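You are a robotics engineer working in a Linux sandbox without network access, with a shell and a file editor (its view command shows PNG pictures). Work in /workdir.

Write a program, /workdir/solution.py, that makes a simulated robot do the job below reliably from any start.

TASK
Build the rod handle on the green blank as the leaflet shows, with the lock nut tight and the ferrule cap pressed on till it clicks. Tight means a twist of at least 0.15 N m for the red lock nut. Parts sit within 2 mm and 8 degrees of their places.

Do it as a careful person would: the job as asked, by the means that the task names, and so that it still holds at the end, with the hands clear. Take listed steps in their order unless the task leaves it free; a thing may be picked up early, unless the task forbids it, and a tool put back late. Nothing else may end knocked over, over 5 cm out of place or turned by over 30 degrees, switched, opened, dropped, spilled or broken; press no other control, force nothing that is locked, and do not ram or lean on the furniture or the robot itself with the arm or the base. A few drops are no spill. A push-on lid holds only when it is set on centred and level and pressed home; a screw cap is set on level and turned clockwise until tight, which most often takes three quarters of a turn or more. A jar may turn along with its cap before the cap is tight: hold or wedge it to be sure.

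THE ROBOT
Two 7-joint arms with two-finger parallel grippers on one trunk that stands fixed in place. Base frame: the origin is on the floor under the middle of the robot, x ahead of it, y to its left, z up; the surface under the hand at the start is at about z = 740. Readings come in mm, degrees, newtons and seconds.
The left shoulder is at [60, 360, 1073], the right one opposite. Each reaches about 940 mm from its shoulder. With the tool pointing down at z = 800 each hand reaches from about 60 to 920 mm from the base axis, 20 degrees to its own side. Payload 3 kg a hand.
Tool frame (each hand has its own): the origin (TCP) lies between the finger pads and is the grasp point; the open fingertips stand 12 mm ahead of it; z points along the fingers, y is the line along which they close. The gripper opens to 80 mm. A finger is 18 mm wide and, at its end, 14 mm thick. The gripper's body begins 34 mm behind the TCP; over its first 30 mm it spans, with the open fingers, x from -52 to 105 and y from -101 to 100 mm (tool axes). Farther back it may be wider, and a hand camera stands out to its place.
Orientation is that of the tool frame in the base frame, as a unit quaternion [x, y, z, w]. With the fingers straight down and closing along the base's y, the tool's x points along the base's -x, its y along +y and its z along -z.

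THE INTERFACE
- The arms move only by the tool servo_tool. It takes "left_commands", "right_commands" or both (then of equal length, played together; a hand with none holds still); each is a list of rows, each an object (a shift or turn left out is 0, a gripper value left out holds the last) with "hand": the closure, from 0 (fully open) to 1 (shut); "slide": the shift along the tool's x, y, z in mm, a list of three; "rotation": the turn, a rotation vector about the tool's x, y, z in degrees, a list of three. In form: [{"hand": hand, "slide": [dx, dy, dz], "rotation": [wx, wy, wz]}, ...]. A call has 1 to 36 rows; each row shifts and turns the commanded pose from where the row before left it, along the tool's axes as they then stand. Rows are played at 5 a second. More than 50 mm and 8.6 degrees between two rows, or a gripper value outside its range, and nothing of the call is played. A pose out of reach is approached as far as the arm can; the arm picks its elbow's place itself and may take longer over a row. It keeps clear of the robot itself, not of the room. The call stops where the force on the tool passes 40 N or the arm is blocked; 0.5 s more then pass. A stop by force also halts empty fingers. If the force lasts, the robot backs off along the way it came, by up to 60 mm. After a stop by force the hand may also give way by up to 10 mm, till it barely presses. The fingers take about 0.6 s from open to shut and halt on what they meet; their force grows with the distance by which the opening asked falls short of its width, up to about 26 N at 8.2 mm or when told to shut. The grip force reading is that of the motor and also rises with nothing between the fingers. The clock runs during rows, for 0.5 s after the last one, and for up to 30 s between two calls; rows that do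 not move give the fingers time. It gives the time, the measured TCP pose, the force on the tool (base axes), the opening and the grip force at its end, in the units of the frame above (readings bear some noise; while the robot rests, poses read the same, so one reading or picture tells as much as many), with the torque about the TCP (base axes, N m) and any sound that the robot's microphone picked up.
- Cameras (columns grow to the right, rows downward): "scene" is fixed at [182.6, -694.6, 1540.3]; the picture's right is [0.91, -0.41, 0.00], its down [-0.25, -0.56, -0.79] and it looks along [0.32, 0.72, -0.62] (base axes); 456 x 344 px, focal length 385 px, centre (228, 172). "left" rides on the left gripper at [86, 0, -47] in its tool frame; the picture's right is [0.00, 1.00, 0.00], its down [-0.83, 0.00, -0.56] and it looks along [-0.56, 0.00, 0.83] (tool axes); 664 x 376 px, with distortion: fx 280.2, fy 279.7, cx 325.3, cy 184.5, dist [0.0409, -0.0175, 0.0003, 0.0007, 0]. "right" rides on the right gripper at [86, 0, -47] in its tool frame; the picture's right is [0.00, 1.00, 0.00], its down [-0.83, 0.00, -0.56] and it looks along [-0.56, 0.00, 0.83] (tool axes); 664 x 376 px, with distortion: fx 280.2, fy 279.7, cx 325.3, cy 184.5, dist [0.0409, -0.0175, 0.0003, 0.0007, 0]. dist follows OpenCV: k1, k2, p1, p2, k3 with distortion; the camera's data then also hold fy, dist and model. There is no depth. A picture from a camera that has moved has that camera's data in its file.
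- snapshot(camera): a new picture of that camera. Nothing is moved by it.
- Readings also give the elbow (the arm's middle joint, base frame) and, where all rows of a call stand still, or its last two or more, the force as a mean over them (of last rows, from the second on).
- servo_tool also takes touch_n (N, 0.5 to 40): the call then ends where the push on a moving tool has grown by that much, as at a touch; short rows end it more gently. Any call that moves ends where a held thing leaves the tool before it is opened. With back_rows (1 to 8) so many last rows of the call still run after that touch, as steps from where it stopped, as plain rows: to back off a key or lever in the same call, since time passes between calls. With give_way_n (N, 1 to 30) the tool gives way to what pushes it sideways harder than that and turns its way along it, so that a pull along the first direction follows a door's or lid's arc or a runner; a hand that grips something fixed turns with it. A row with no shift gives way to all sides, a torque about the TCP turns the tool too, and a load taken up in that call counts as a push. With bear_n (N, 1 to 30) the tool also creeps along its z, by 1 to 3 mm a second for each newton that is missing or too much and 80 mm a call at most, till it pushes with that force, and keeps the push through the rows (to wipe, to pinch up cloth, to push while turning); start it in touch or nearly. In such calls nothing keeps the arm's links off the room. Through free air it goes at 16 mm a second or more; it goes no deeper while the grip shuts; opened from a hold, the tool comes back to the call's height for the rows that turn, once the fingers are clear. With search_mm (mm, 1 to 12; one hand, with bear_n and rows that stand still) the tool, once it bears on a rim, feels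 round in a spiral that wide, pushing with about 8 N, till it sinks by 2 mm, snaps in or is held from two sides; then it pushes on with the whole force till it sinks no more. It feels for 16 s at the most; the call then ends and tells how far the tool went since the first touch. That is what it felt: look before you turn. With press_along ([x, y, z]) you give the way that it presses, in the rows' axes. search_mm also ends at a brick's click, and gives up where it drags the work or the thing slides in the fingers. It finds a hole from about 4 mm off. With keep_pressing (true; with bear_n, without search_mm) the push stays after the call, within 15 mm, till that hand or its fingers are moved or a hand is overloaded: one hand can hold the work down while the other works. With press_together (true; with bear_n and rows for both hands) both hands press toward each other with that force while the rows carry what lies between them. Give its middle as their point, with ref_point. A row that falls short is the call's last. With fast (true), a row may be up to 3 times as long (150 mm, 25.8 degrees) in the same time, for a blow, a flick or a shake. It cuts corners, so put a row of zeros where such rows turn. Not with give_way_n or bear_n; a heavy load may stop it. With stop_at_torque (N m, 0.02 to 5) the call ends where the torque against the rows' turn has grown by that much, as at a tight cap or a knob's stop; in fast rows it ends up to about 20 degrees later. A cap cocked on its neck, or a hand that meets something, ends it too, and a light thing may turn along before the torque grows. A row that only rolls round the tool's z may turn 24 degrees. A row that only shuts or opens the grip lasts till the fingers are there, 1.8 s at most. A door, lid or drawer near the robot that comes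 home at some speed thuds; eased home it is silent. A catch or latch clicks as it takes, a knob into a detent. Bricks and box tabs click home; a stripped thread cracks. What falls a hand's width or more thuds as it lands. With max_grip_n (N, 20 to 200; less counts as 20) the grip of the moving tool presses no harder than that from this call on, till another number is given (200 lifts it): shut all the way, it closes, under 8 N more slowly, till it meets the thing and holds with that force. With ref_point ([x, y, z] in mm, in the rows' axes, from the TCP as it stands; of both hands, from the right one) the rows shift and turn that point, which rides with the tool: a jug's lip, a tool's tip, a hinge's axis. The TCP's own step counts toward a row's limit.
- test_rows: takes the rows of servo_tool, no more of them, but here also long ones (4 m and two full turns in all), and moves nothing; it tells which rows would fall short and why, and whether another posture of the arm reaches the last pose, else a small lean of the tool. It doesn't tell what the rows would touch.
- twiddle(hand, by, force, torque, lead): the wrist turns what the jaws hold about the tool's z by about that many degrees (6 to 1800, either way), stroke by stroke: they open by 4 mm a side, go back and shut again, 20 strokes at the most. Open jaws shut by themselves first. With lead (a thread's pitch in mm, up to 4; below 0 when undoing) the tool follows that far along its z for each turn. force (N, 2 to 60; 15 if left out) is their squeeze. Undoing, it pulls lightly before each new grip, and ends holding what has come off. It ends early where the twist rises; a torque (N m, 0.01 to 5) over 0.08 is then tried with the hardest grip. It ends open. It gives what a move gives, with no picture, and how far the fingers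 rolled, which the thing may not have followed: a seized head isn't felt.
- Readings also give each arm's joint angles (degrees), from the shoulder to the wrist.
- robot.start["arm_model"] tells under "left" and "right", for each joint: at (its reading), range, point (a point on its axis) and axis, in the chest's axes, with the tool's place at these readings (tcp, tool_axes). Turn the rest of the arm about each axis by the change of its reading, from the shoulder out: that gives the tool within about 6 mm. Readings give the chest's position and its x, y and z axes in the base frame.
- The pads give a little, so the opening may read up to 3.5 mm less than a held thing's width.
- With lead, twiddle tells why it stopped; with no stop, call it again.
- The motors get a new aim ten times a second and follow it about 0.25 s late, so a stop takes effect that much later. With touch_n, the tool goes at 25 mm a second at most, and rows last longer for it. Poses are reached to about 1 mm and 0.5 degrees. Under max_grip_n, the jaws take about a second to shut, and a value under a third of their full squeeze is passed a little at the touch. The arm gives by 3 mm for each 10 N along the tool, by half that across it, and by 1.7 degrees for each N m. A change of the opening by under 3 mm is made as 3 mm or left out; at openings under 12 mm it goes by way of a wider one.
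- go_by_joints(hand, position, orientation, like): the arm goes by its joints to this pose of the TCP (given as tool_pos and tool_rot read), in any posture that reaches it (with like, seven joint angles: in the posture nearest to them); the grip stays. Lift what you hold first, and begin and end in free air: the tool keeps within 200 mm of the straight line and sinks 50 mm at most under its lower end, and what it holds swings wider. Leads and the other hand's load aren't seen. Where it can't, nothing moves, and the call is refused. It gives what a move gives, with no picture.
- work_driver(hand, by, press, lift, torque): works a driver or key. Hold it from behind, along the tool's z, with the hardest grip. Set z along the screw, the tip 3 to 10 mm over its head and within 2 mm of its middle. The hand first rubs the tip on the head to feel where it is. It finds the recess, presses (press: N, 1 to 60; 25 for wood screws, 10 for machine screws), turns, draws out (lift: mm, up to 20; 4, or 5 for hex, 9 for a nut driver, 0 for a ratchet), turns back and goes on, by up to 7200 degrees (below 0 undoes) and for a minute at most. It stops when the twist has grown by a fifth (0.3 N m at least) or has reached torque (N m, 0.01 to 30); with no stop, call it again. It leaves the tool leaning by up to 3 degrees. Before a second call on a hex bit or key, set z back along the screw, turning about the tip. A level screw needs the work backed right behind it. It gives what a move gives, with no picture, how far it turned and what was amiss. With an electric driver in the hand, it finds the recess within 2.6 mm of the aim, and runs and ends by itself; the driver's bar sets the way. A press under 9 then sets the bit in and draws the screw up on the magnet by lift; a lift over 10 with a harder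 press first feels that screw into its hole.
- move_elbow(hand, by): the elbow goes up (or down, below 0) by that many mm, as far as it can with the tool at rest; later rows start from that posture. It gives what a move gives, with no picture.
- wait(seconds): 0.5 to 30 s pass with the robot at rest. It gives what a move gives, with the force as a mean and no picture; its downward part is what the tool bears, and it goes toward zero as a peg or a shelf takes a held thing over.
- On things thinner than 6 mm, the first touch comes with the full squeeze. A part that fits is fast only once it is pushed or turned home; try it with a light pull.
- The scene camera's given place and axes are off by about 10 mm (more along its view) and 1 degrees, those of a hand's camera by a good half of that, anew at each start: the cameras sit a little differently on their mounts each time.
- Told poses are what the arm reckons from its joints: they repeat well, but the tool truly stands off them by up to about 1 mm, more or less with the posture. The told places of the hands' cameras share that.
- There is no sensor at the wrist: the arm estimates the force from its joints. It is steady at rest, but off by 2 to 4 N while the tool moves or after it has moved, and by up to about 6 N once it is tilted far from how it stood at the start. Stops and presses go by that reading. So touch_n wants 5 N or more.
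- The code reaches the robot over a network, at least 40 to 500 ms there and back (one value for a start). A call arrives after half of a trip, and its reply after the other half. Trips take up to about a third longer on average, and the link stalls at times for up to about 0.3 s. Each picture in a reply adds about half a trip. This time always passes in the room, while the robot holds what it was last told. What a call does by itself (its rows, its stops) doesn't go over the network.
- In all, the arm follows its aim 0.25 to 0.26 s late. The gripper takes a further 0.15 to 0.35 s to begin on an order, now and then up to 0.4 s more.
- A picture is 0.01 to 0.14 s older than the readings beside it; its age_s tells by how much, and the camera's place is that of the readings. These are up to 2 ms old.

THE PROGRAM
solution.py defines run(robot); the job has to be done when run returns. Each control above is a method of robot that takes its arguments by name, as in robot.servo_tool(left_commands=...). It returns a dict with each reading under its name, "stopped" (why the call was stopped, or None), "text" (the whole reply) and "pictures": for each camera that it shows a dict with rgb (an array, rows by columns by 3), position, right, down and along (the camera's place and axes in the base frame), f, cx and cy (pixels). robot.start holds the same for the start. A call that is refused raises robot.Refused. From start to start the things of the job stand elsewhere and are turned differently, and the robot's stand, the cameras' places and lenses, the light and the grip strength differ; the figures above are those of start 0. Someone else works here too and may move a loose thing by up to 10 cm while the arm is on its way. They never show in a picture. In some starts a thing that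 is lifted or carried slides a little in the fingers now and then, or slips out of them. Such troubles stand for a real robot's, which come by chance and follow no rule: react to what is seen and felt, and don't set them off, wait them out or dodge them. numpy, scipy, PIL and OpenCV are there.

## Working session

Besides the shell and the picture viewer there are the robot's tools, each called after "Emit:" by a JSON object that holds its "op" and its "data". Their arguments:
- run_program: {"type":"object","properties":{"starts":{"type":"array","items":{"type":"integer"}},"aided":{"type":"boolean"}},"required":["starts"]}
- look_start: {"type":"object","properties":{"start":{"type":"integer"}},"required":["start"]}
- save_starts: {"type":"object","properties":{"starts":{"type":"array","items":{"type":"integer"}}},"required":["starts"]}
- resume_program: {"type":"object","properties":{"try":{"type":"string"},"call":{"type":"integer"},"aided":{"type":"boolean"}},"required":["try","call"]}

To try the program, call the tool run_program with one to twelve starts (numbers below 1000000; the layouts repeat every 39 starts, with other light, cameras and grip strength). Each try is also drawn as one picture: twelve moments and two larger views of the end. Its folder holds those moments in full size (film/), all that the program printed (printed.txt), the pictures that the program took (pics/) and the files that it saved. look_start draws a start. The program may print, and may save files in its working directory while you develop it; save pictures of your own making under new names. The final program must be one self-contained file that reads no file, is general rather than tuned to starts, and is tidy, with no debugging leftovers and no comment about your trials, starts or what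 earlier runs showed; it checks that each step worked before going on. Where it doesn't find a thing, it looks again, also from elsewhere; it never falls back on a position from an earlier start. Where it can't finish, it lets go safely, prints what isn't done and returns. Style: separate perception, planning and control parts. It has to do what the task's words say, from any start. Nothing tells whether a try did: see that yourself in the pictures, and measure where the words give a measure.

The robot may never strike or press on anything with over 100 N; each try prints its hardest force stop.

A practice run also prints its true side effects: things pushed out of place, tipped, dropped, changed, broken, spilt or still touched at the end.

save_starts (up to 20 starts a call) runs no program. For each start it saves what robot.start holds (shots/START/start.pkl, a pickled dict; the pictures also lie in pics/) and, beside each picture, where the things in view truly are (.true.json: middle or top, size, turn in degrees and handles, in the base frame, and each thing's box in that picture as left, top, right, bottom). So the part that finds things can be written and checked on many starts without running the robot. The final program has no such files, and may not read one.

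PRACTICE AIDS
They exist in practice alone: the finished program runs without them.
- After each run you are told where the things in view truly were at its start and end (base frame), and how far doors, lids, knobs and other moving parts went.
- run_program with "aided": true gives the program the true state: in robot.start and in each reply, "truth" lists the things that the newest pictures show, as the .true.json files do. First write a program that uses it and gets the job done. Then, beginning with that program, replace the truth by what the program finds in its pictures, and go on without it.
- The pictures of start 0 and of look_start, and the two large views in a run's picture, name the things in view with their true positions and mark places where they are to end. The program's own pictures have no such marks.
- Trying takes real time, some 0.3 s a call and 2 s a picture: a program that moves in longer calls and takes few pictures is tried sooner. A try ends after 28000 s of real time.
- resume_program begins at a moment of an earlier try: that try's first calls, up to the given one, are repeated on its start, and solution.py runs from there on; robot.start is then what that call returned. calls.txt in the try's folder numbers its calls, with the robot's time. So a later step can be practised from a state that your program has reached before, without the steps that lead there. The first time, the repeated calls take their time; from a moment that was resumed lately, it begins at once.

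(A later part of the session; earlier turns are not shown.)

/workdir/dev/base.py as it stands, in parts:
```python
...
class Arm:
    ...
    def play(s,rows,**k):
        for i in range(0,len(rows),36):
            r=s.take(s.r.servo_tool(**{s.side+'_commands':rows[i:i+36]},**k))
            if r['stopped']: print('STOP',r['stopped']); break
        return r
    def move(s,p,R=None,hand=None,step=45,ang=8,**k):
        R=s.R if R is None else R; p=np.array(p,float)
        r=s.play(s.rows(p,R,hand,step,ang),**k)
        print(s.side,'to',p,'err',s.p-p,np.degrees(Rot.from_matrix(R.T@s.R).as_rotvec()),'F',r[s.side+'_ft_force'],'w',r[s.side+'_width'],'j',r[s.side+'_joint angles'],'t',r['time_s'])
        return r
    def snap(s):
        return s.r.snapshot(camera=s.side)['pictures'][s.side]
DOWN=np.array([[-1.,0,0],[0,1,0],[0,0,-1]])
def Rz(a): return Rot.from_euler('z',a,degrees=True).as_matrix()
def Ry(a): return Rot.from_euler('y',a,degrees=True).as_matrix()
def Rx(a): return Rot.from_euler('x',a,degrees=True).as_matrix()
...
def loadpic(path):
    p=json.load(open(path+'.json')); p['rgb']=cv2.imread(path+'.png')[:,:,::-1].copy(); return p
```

View /tmp/l1.png

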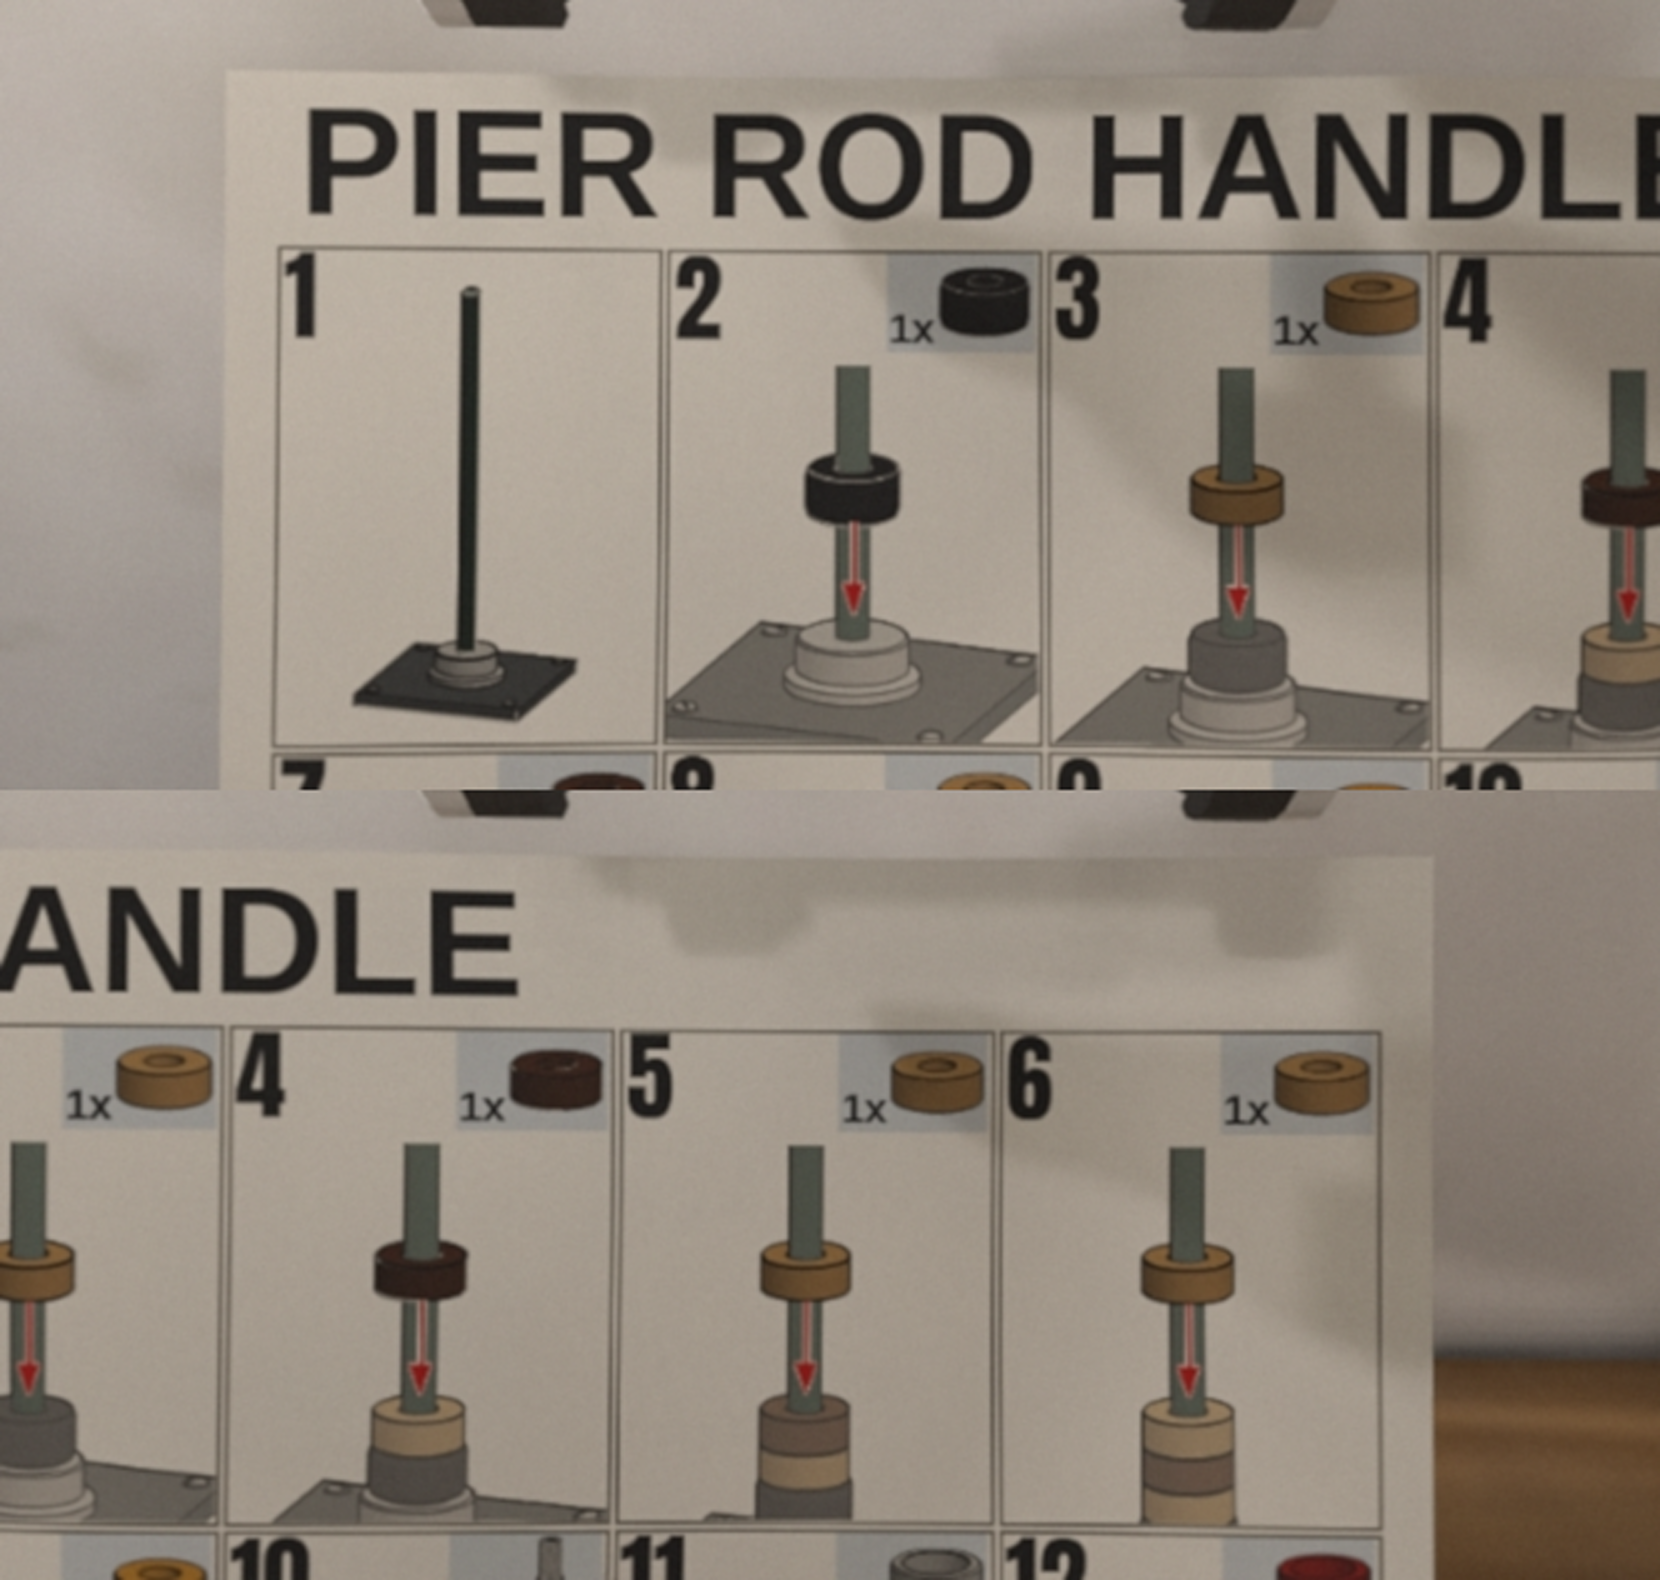

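View /tmp/l2.png

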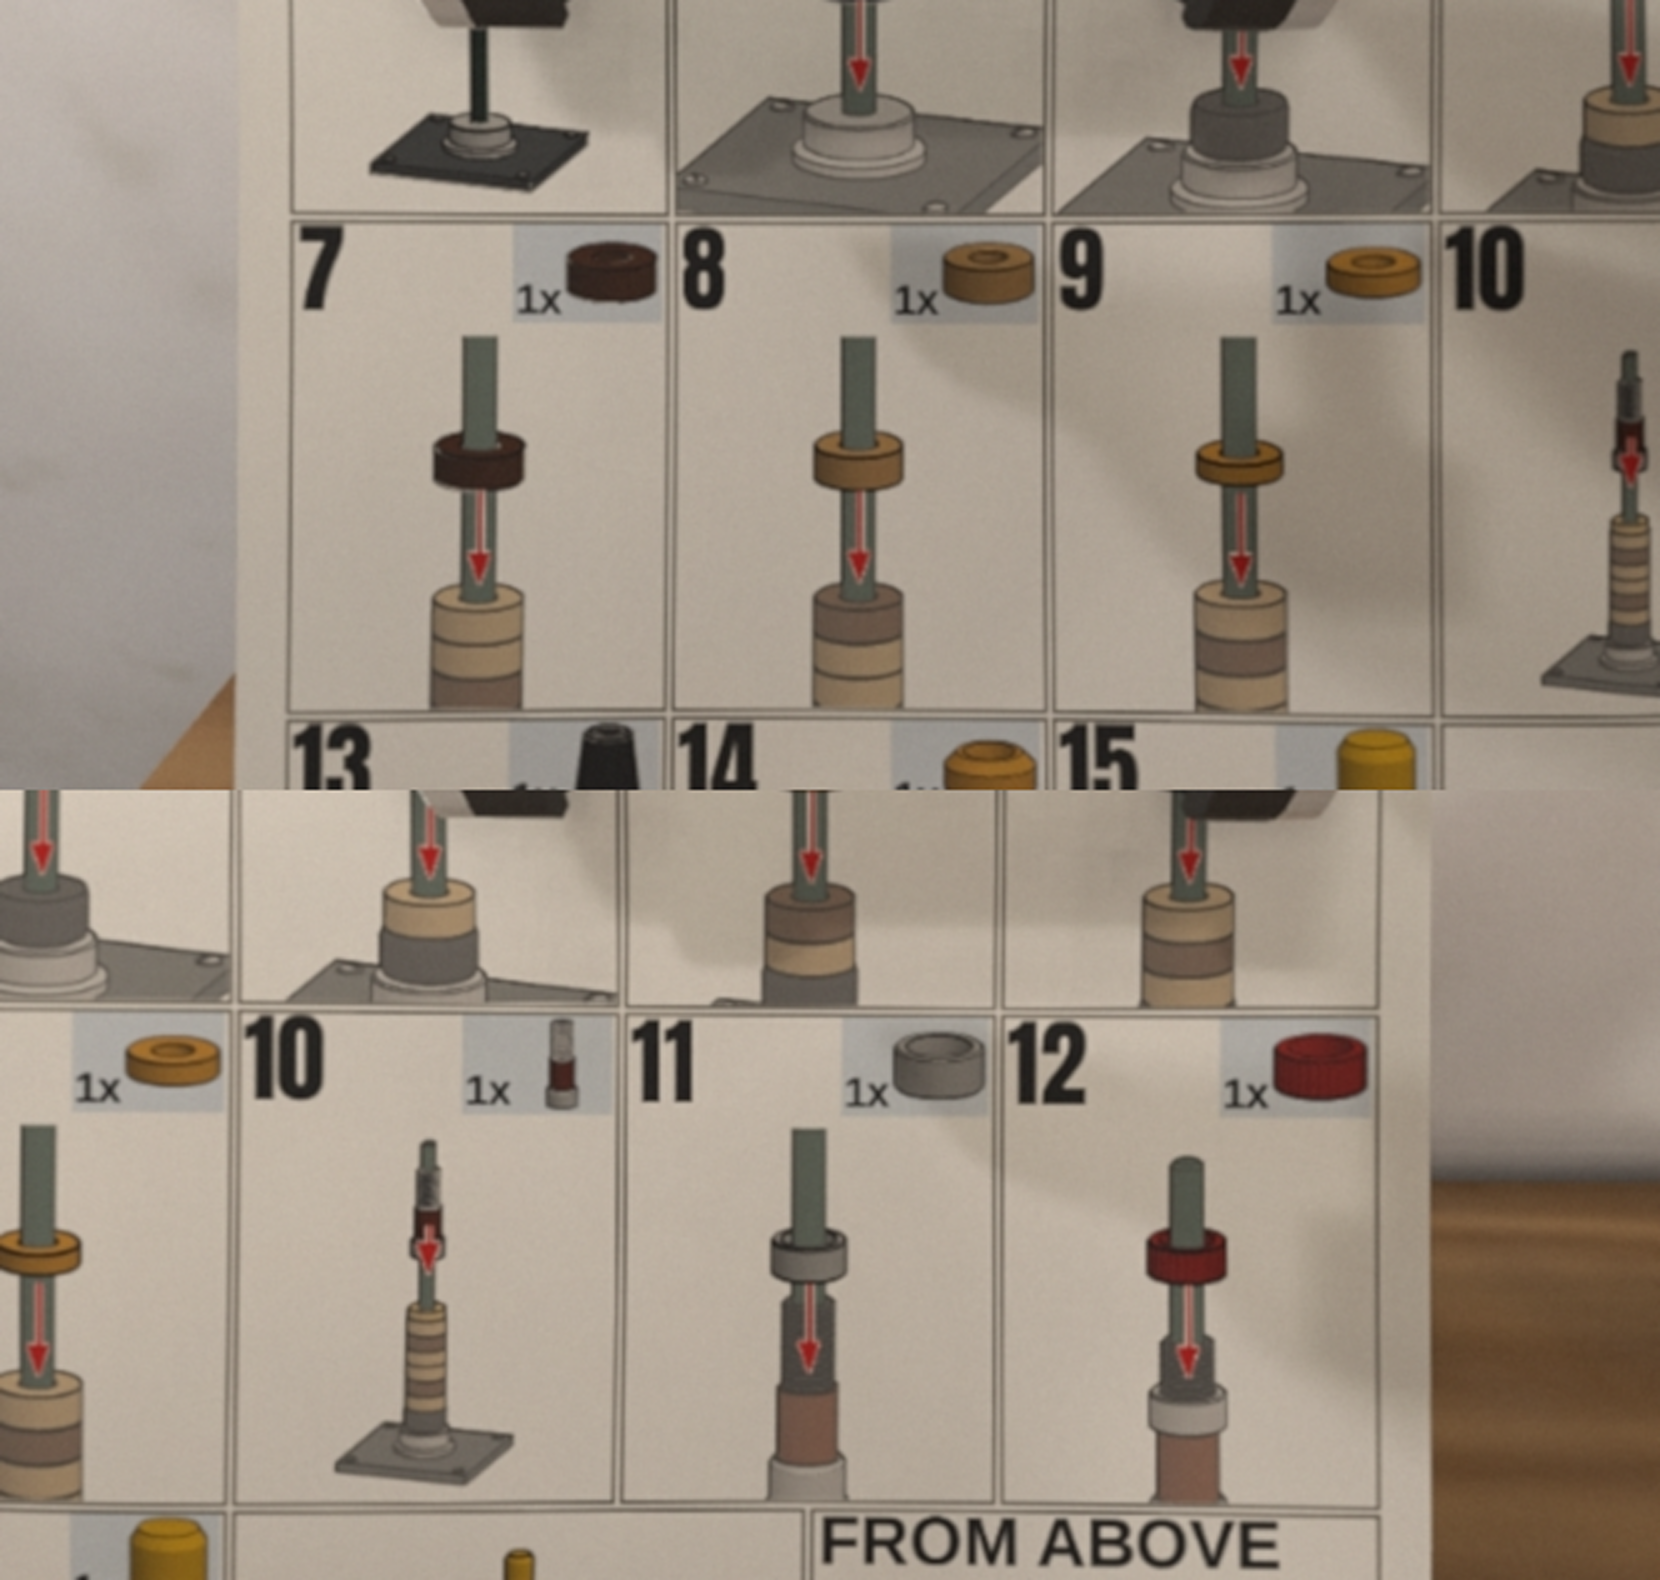

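View /tmp/l3.png

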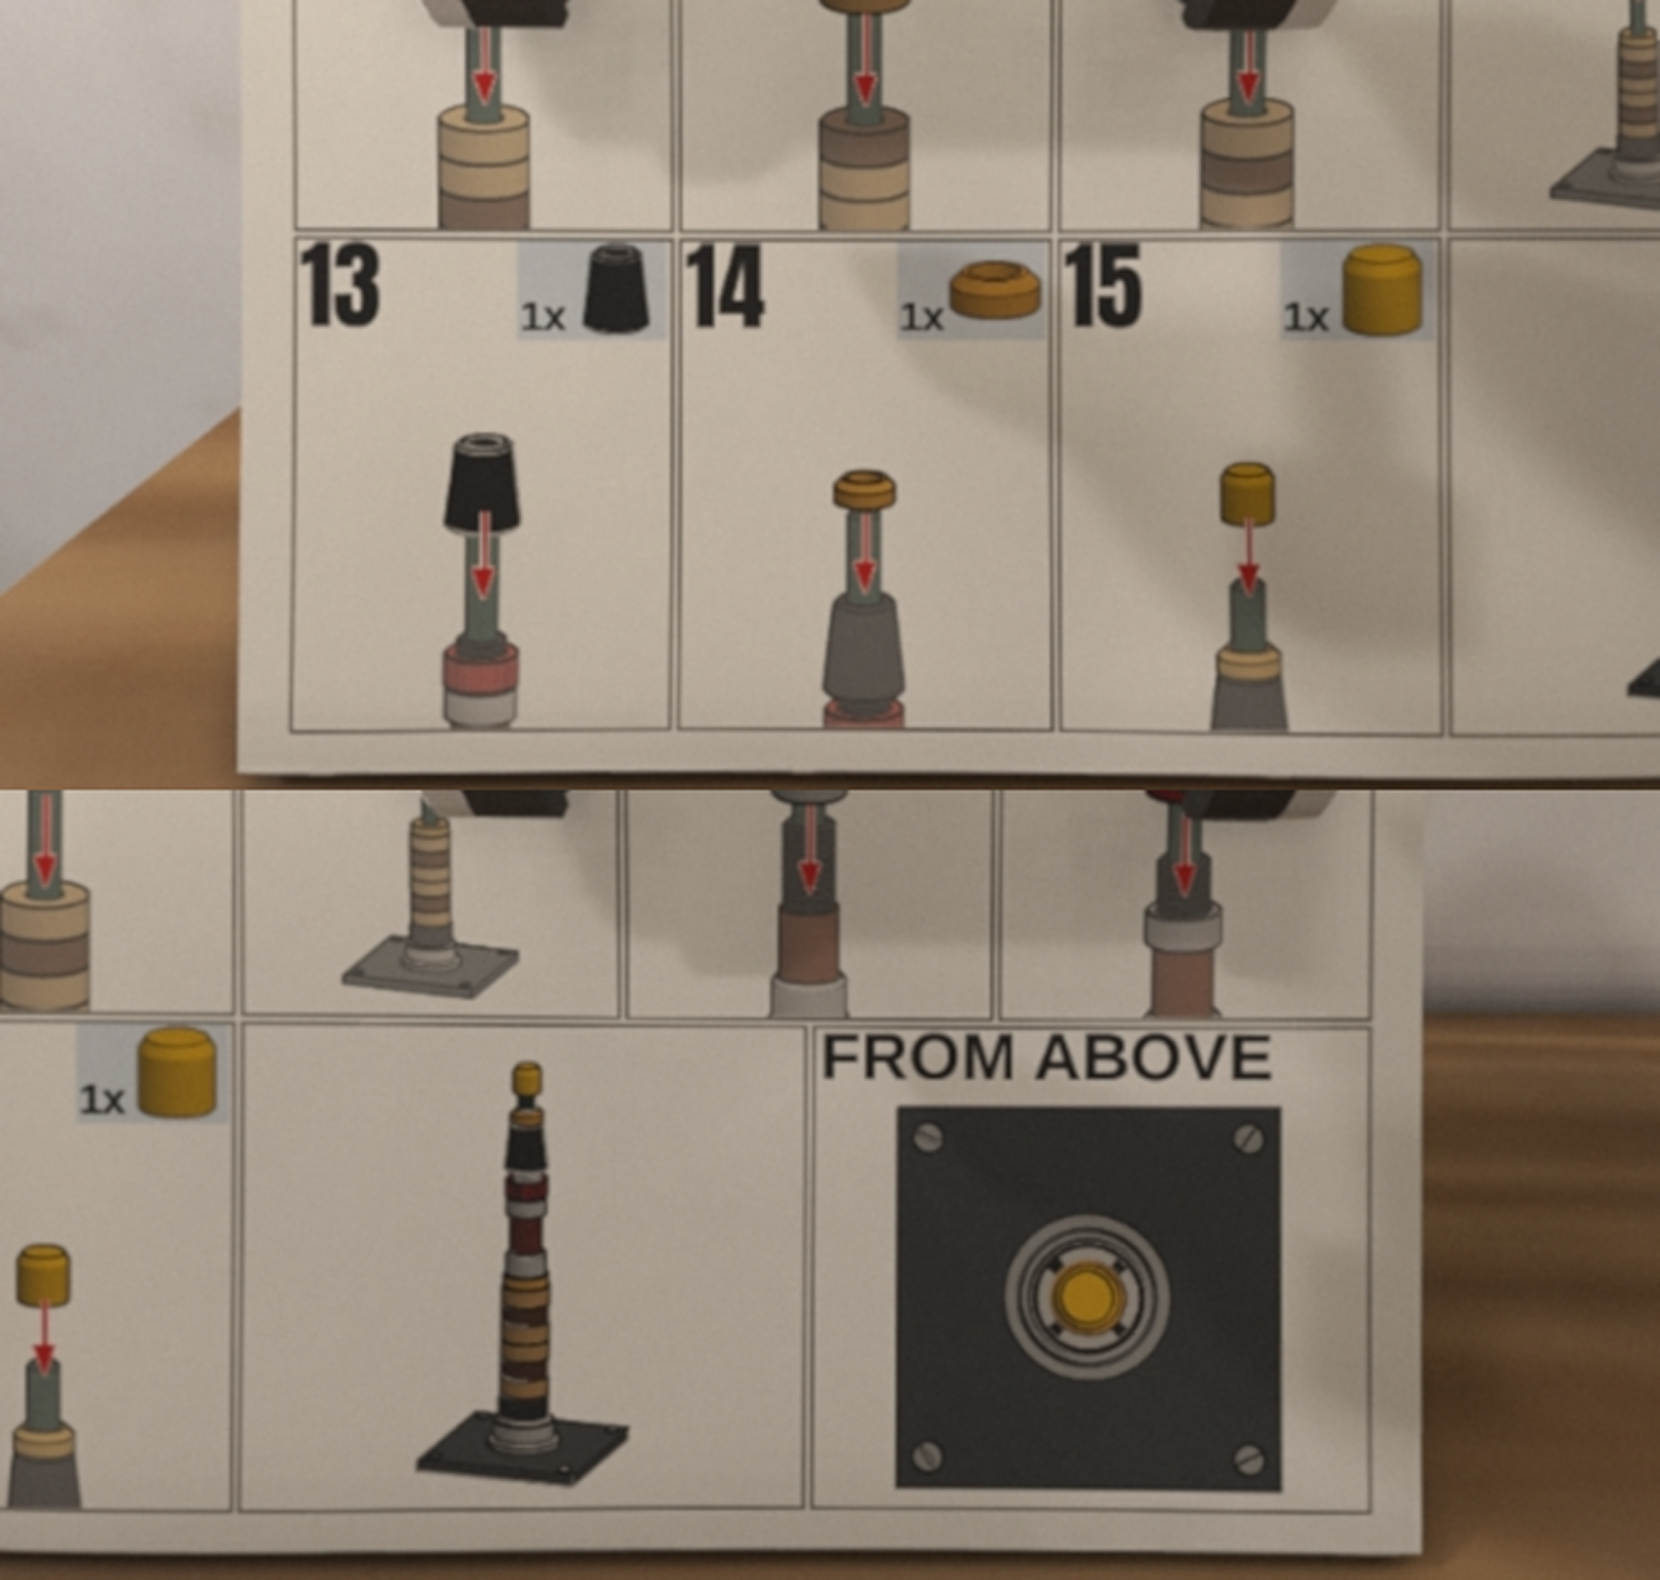

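```bash
cd /workdir
cat > solution.py <<'E'
import sys; sys.path.insert(0,'/workdir/dev')
from base import *
def run(robot):
    L=Arm(robot,'left'); A=Arm(robot,'right')
    L.move([500,400,1150],DOWN)
    B=np.array([614,13,1012.])
    for d in ([0,-60,80],[0,0,30],[0,30,30],[0,-30,30]):
        A.move(B+d,DOWN); robot.wait(seconds=0.5); A.snap()
    A.move([500,-150,1050],DOWN)
    T={t['name']:np.array(t['centre']) for t in robot.start['truth']}
    for n in ('rubber butt ring','winding check','red lock nut','sliding hood','reel seat'):
        c=T[n]
        A.move([A.p[0],A.p[1],900],DOWN)
        A.move([c[0],c[1],900],DOWN)
        A.move([c[0],c[1],c[2]+(30 if n!='reel seat' else 60)],DOWN); robot.wait(seconds=0.5); A.snap()
    A.move([A.p[0],A.p[1]-100,950],DOWN)
    A.move([450,-150,1000],DOWN)
    R=Rx(-60)@Rz(-90)@DOWN
    for h in (0.5,1.0):
        A.play([{'hand':h}]); A.snap()
    L.move([450,250,1000],Rz(-90)@Ry(-40)@DOWN); L.snap()
    A.move([450,-50,1000],Rz(90)@DOWN); L.snap()
    A.move([450,-50,1000],DOWN); L.snap()
E
```

```text
(no output)
```

Emit:
{"op": "run_program", "data": {"starts": [0], "aided": true}}

```text
start 0: the program ran to its end; ended at 57 s after 51 calls; force stops 0; side effects: none; picture: runs/004_start0/film.png
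truly, at the start (base frame, mm): rubber butt ring middle [424.0, -51.0, 749.0], turned -91.0 degrees; pale cork ring middle [451.0, 101.0, 746.0], turned 86.0 degrees; dark cork ring middle [563.0, 177.0, 746.0], turned 121.0 degrees; pale cork ring middle [702.0, -81.0, 746.0], turned 82.0 degrees; pale cork ring middle [510.0, 88.0, 746.0], turned 62.0 degrees; dark cork ring middle [670.0, 249.0, 746.0], turned 157.0 degrees; pale cork ring middle [502.0, 164.0, 746.0], turned 72.0 degrees; gold trim ring middle [592.0, 252.0, 744.0], turned 75.0 degrees; reel seat middle [619.0, -104.0, 777.0], turned 100.0 degrees; sliding hood middle [607.0, -332.0, 747.0], turned 135.0 degrees; tapered fore grip middle [708.0, 162.0, 757.0], turned -8.0 degrees; winding check middle [463.0, -126.0, 744.0], turned -70.0 degrees; red lock nut middle [354.0, -178.0, 746.0], turned 3.0 degrees; yellow ferrule cap middle [567.0, -70.0, 749.0], turned 73.0 degrees
truly, at the end (base frame, mm): rubber butt ring middle [424.0, -51.0, 749.0], turned -91.0 degrees; pale cork ring middle [451.0, 101.0, 746.0], turned 86.0 degrees; dark cork ring middle [563.0, 177.0, 746.0], turned 121.0 degrees; pale cork ring middle [702.0, -81.0, 746.0], turned 82.0 degrees; pale cork ring middle [510.0, 88.0, 746.0], turned 62.0 degrees; dark cork ring middle [670.0, 249.0, 746.0], turned 157.0 degrees; pale cork ring middle [502.0, 164.0, 746.0], turned 72.0 degrees; gold trim ring middle [592.0, 252.0, 744.0], turned 75.0 degrees; reel seat middle [619.0, -104.0, 777.0], turned 100.0 degrees; sliding hood middle [607.0, -332.0, 747.0], turned 135.0 degrees; tapered fore grip middle [708.0, 162.0, 757.0], turned -8.0 degrees; winding check middle [463.0, -126.0, 744.0], turned -70.0 degrees;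 red lock nut middle [354.0, -178.0, 746.0], turned 3.0 degrees; yellow ferrule cap middle [567.0, -70.0, 749.0], turned 73.0 degrees; leaflet middle [863.0, 320.0, 873.0], turned -90.0 degrees
 -50.8 900. ] err [ 0.6 -0.9 -0.2] [ 0.11 -0.11 -0.23] F [2.3, 0.2, 0.3] w 80.0 j [18.8, 4.9, 21.3, 141.9, -3.5, 33.5, 42.7] t 20.6
right to [ 463. -126.  900.] err [-1.1  1.4 -0.3] [0.   0.34 0.23] F [1.7, -0.1, 0.5] w 80.0 j [13.2, 3.4, 16.9, 143.7, -1.5, 33.3, 31.7] t 22.3
right to [ 463. -126.  774.] err [-0.1 -0.1  0.1] [-0.11 -0.23  0.34] F [2.2, 0.2, 0.6] w 80.0 j [17.9, 23.6, 9.6, 141.9, -14.7, 15.1, 41.2] t 24.2
right to [ 462.9 -126.1  900. ] err [ 0.5 -1.2  0.6] [-0.11  0.   -0.23] F [2.2, -0.7, 0.9] w 80.0 j [12.0, 3.2, 17.8, 143.9, -1.6, 33.1, 30.9] t 26.4
right to [ 354. -178.  900.] err [-0.3  0.6 -0.2] [-0.23 -0.11 -0.23] F [1.7, -0.3, 0.4] w 80.0 j [16.1, -16.1, 18.1, 165.6, 10.2, 29.9, 24.5] t 27.6
right to [ 354. -178.  776.] err [ 0.2 -0.8  0. ] [0.57 0.34 0.34] F [1.5, -0.6, 1.1] w 80.0 j [17.9, 13.8, 7.7, 162.1, -24.3, 5.3, 50.0] t 28.7
right to [ 354.2 -178.8  900. ] err [-0.9 -0.9  0. ] [-0.34 -0.23 -0.23] F [2.9, -1.4, -0.3] w 80.0 j [10.8, -16.9, 24.0, 165.9, 13.9, 30.0, 21.6] t 31.0
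right to [ 607. -332.  900.] err [-0.5  0.3  0.6] [-0.11 -0.23  0.11] F [1.4, -0.6, 0.6] w 80.0 j [-6.8, 14.3, 9.7, 127.9, -3.7, 37.8, 5.6] t 33.7
right to [ 607. -332.  777.] err [-0.2 -1.6 -0.2] [0.34 0.34 0.11] F [1.6, 0.1, 0.8] w 80.0 j [-4.3, 30.8, 6.3, 125.8, -8.7, 24.2, 9.2] t 35.6
right to [ 606.8 -333.6  900. ] err [ 0.   0.1 -0.3] [-0.11  0.11  0.11] F [1.5, 0.7, 0.7] w 80.0 j [-6.8, 14.6, 9.5, 127.6, -3.7, 38.2, 5.4] t 38.0
right to [ 619. -104.  900.] err [-0.6  0.6 -0.3] [0.11 0.11 0.11] F [0.8, -0.5, 0.1] w 80.0 j [11.2, 24.5, 14.2, 112.6, -8.4, 44.0, 30.3] t 39.7
right to [ 619. -104.  837.] err [ 0.5 -0.1 -0.1] [-0.11  0.   -0.46] F [1.9, -0.2, -0.5] w 80.0 j [12.3, 31.3, 12.6, 112.7, -10.6, 37.1, 31.0] t 40.8
right to [ 619.5 -204.1  950. ] err [-1.5 -0.5  0.3] [ 0.   -0.46 -0.11] F [2.3, 0.0, 0.9] w 80.0 j [3.0, 13.9, 12.9, 119.9, -4.4, 46.3, 18.6] t 43.3
right to [ 450. -150. 1000.] err [0.5 1.1 0.3] [-0.11 -0.34  0.34] F [2.5, 0.3, 0.9] w 80.0 j [9.5, -13.2, 18.8, 143.9, 5.5, 48.5, 24.5] t 44.8
left to [ 450.  250. 1000.] err [-0.9  0.3 -0.5] [ 0.1  -0.05 -0.21] F [-0.1, 1.0, 1.1] w 80.0 j [41.3, -23.0, -38.4, 154.0, 36.5, 47.0, -111.0] t 51.2
right to [ 450.  -50. 1000.] err [ 0.2  0.6 -0.3] [ 0.    0.65 -0.16] F [2.3, -1.8, -0.1] w 0.0 j [19.9, -3.1, 18.6, 133.3, 0.6, 50.1, -52.0] t 54.2
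right to [ 450.  -50. 1000.] err [-0.5  0.2 -0.1] [0.   0.   0.11] F [0.8, -0.5, 0.0] w 0.0 j [17.2, -3.6, 21.2, 133.8, 1.7, 49.5, 37.4] t 57.2
```

```bash
cd /workdir; cat > dev/mont.py <<'E'
import sys,glob,cv2,numpy as np
def mont(fs,out,cols=3,k=1,crop=None,label=True):
    ims=[]
    for f in fs:
        im=cv2.imread(f) if isinstance(f,str) else f
        if crop: im=im[crop[1]:crop[3],crop[0]:crop[2]]
        im=cv2.resize(im,None,fx=k,fy=k,interpolation=cv2.INTER_CUBIC if k>1 else cv2.INTER_AREA)
        if label and isinstance(f,str): cv2.putText(im,f.split('/')[-1][:-4],(3,14),0,0.5,(255,255,0),1)
        ims.append(im)
    h=max(i.shape[0] for i in ims); w=max(i.shape[1] for i in ims)
    ims=[cv2.copyMakeBorder(i,0,h-i.shape[0],0,w-i.shape[1],0) for i in ims]
    while len(ims)%cols: ims.append(np.zeros_like(ims[0]))
    cv2.imwrite(out,np.vstack([np.hstack(ims[r:r+cols]) for r in range(0,len(ims),cols)]))
if __name__=='__main__':
    import argparse
    a=argparse.ArgumentParser(); a.add_argument('fs',nargs='+'); a.add_argument('-o',default='/tmp/m.png'); a.add_argument('-c',type=int,default=3); a.add_argument('-k',type=float,default=1); a.add_argument('--crop',type=int,nargs=4)
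    a=a.parse_args(); mont(a.fs,a.o,a.c,a.k,a.crop)
E
python3 dev/mont.py $(ls runs/004_start0/pics/*.png | grep -v /000_) -c 3; cat > /tmp/a.py <<'E'
import sys; sys.path.insert(0,'dev')
from base import *
for i in range(6):
    s=pickle.load(open(f'shots/{i}/start.pkl','rb'))
    for c in('left','right'):
        p=s['pictures'][c]; R=Rot.from_quat(s[c+'_tool_rot']).as_matrix()
        print(R.T@(p['position']-s[c+'_tool_pos']),R.T@p['along']*100,R.T@p['right']*100,p['f'],p['fy'],p['cx'],p['cy'],p['dist']*100,s[c+'_tool_rot'])
E
python3 /tmp/a.py
```

```text
[ 85.5  -1.  -47.5] [-56.27   0.08  82.67] [  0.   100.    -0.09] 280.2 279.7 325.3 184.5 [ 4.09 -1.75  0.03  0.07  0.  ] [0.0, 1.0, 0.0, 0.0]
[ 85.8  -0.8 -48.3] [-56.19   0.08  82.72] [  0.   100.    -0.09] 280.2 279.7 325.3 184.5 [ 4.09 -1.75  0.03  0.07  0.  ] [0.0, 1.0, 0.0, 0.0]
[ 85.5   -0.93 -47.8 ] [-56.22  -0.1   82.7 ] [ -0.06 100.     0.09] 280.2 279.7 325.3 184.5 [ 4.09 -1.75  0.03  0.07  0.  ] [-0.001, 1.0, 0.0, 0.0]
[ 85.6   -0.67 -48.27] [-56.23  -0.04  82.68] [  0.06 100.     0.09] 280.2 279.7 325.3 184.5 [ 4.09 -1.75  0.03  0.07  0.  ] [0.001, 1.0, 0.0, 0.001]
[ 85.5   0.6 -47.6] [-56.21  -0.02  82.71] [ -0.14 100.    -0.08] 280.2 279.7 325.3 184.5 [ 4.09 -1.75  0.03  0.07  0.  ] [0.0, 1.0, 0.0, 0.0]
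[ 85.5    0.85 -47.9 ] [-56.25  -0.15  82.68] [ -0.33 100.    -0.04] 280.2 279.7 325.3 184.5 [ 4.09 -1.75  0.03  0.07  0.  ] [-0.002, 1.0, -0.001, 0.0]
[ 84.8    0.47 -47.8 ] [-56.3   -0.07  82.65] [  0.09 100.     0.13] 280.2 279.7 325.3 184.5 [ 4.09 -1.75  0.03  0.07  0.  ] [-0.001, 1.0, 0.001, 0.0]
[ 82.    0.4 -43.7] [-56.37   0.02  82.6 ] [  0.1  100.     0.03] 280.2 279.7 325.3 184.5 [ 4.09 -1.75  0.03  0.07  0.  ] [0.0, 1.0, 0.0, 0.0]
[ 85.8  -0.9 -47.7] [-56.11   0.03  82.78] [  0.   100.    -0.03] 280.2 279.7 325.3 184.5 [ 4.09 -1.75  0.03  0.07  0.  ] [0.0, 1.0, 0.0, 0.0]
[ 85.6   -0.73 -48.  ] [-56.04  -0.12  82.82] [ -0.08 100.     0.09] 280.2 279.7 325.3 184.5 [ 4.09 -1.75  0.03  0.07  0.  ] [-0.001, 1.0, 0.0, 0.0]
[ 85.9    0.77 -47.4 ] [-56.23  -0.06  82.7 ] [ -0.01 100.     0.08] 280.2 279.7 325.3 184.5 [ 4.09 -1.75  0.03  0.07  0.  ] [-0.001, 1.0, 0.0, 0.0]
[ 85.9    1.17 -47.9 ] [-56.3   -0.04  82.64] [ -0.02 100.     0.03] 280.2 279.7 325.3 184.5 [ 4.09 -1.75  0.03  0.07  0.  ] [-0.001, 1.0, 0.0, 0.0]
```

View /tmp/m.png

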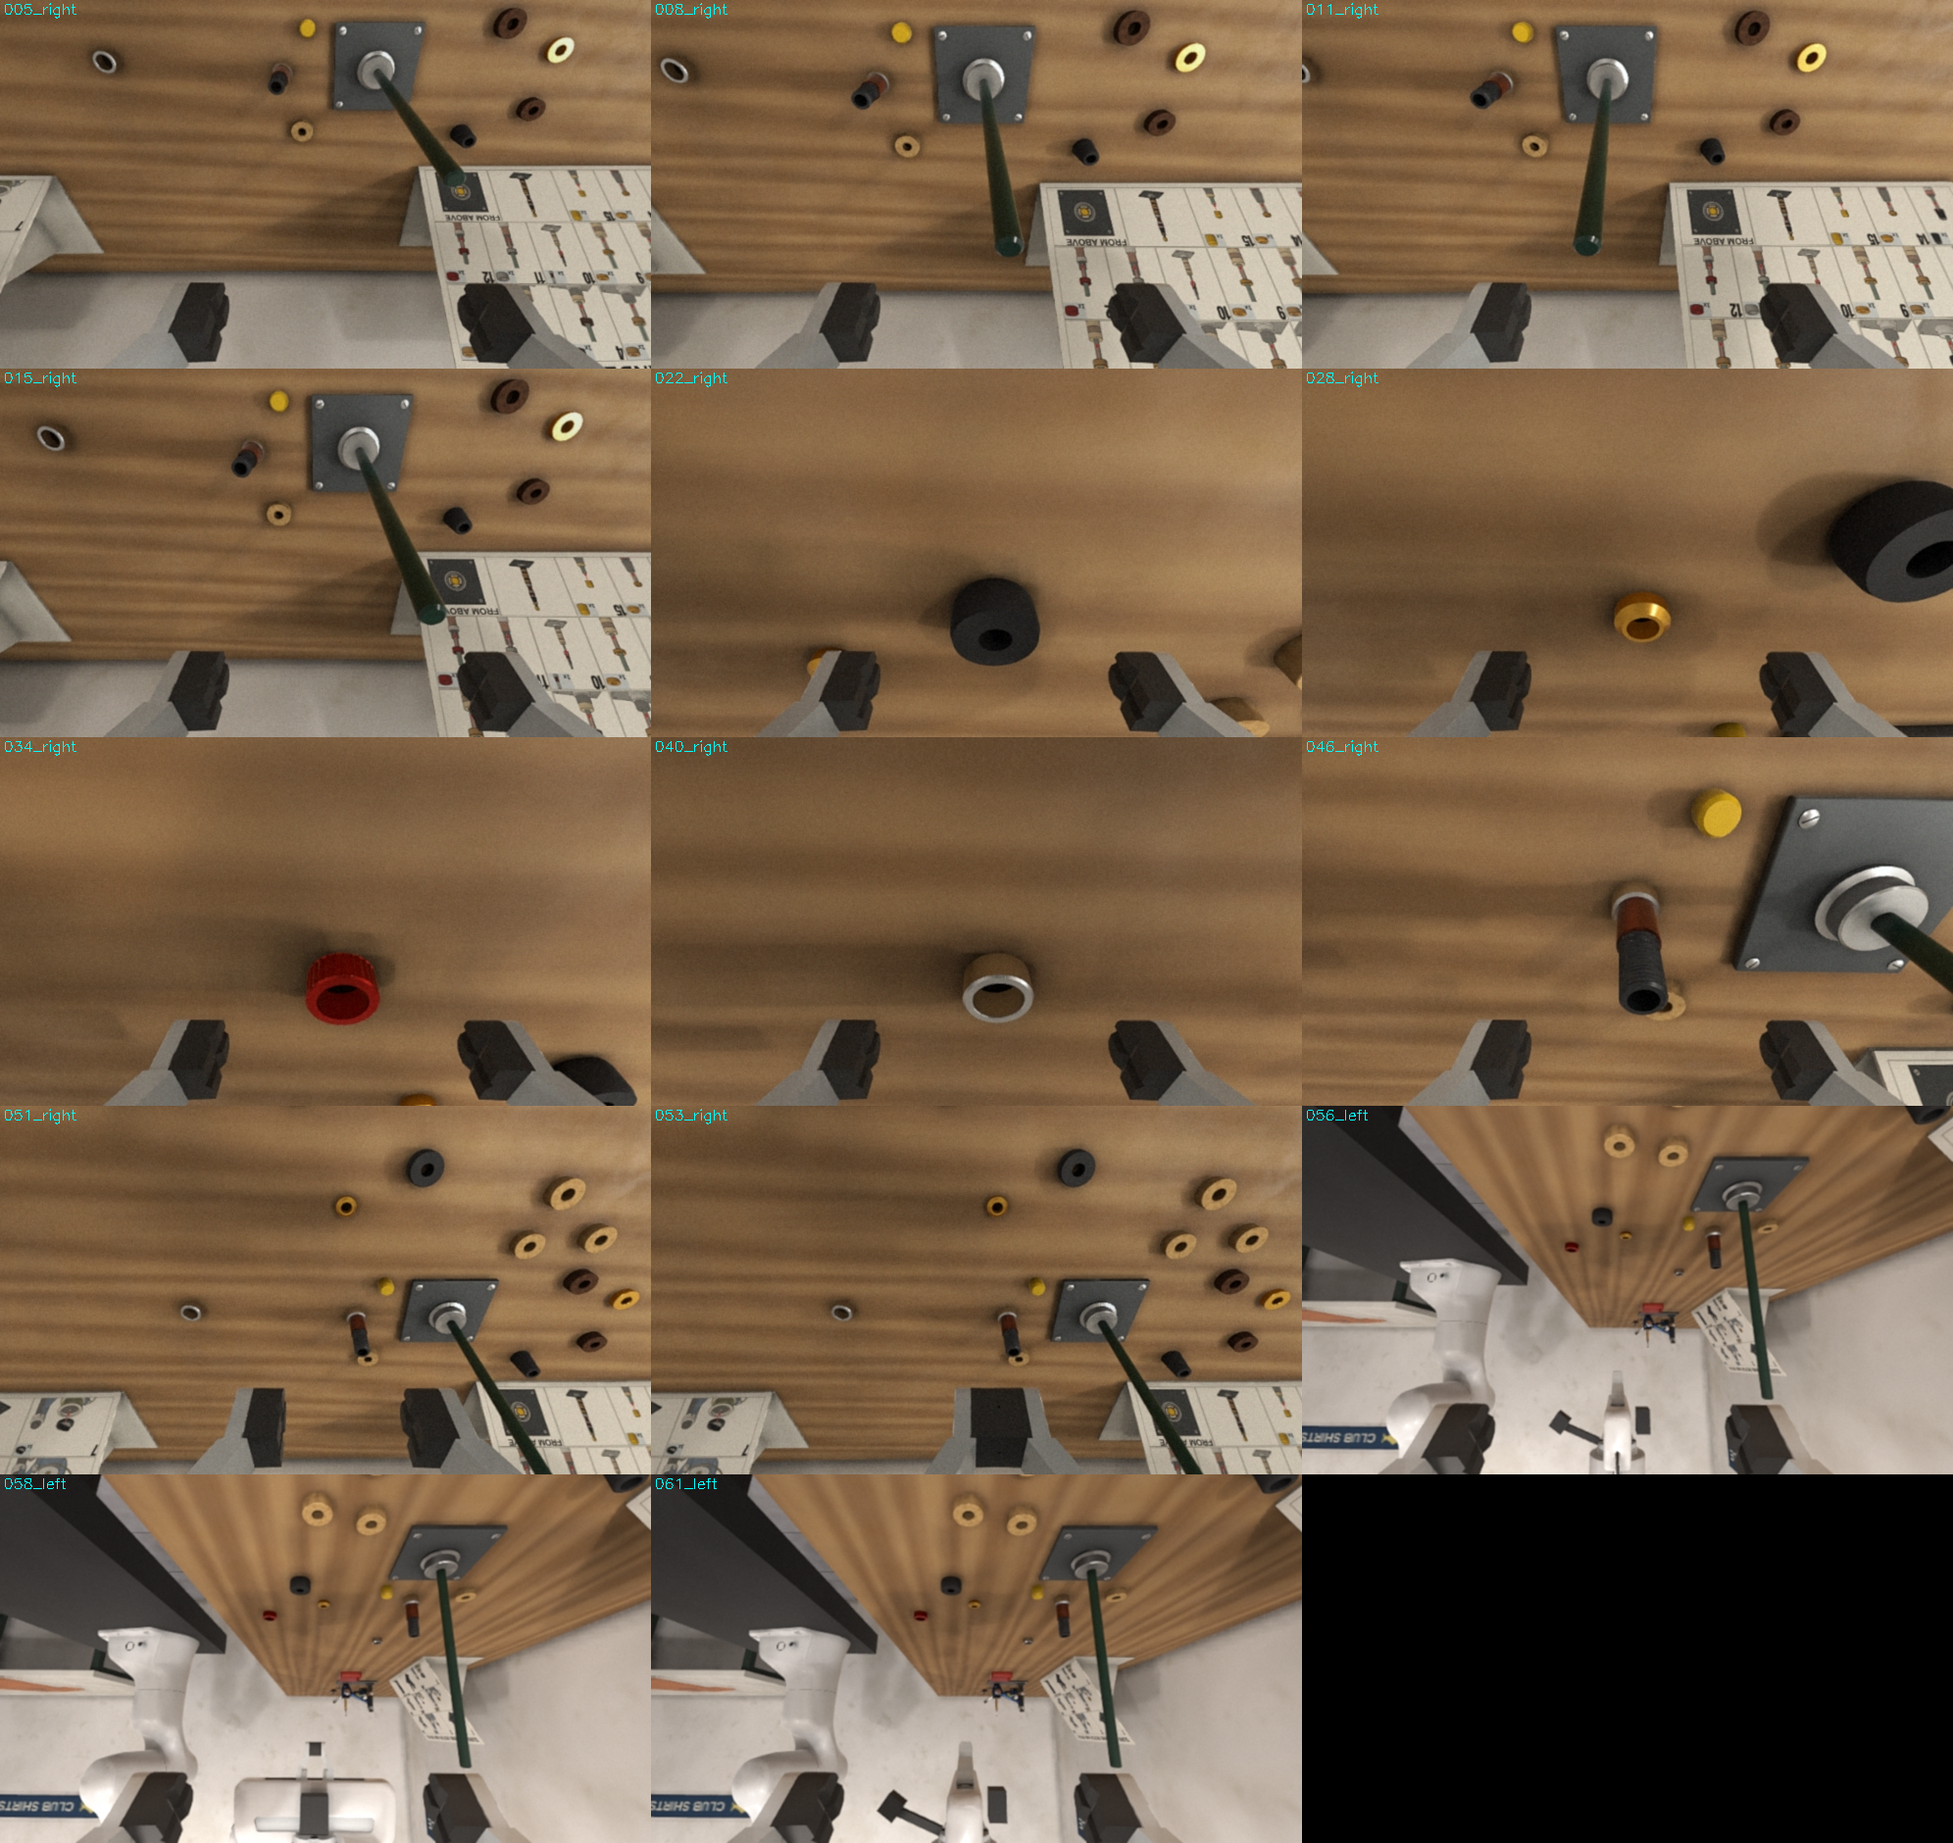

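```bash
cd /workdir; cat > /tmp/a.py <<'E'
import sys; sys.path.insert(0,'dev')
from base import *
from mont import mont
d='runs/004_start0/pics/'
def c(n,x,y,w=110,h=100): 
    im=cv2.imread(d+n+'.png')[y:y+h,x:x+w]
    return (255*(im/255.)**0.7).astype(np.uint8)
mont([c('011_right',235,190),c('015_right',385,200),c('011_right',140,276),c('011_right',455,276),c('053_right',300,276),c('046_right',290,190)],'/tmp/m.png',3,5)
p=loadpic(d+'011_right'); print(p['rgb'][245:252,288:292].reshape(-1,3).mean(0),p['rgb'][200:210,294:298].reshape(-1,3).mean(0),p['rgb'][200:210,250:260].reshape(-1,3).mean(0))
E
python3 /tmp/a.py
```

```text
[27.46 41.57 34.39] [31.88 36.4  22.88] [138.39 103.37  66.71]
```

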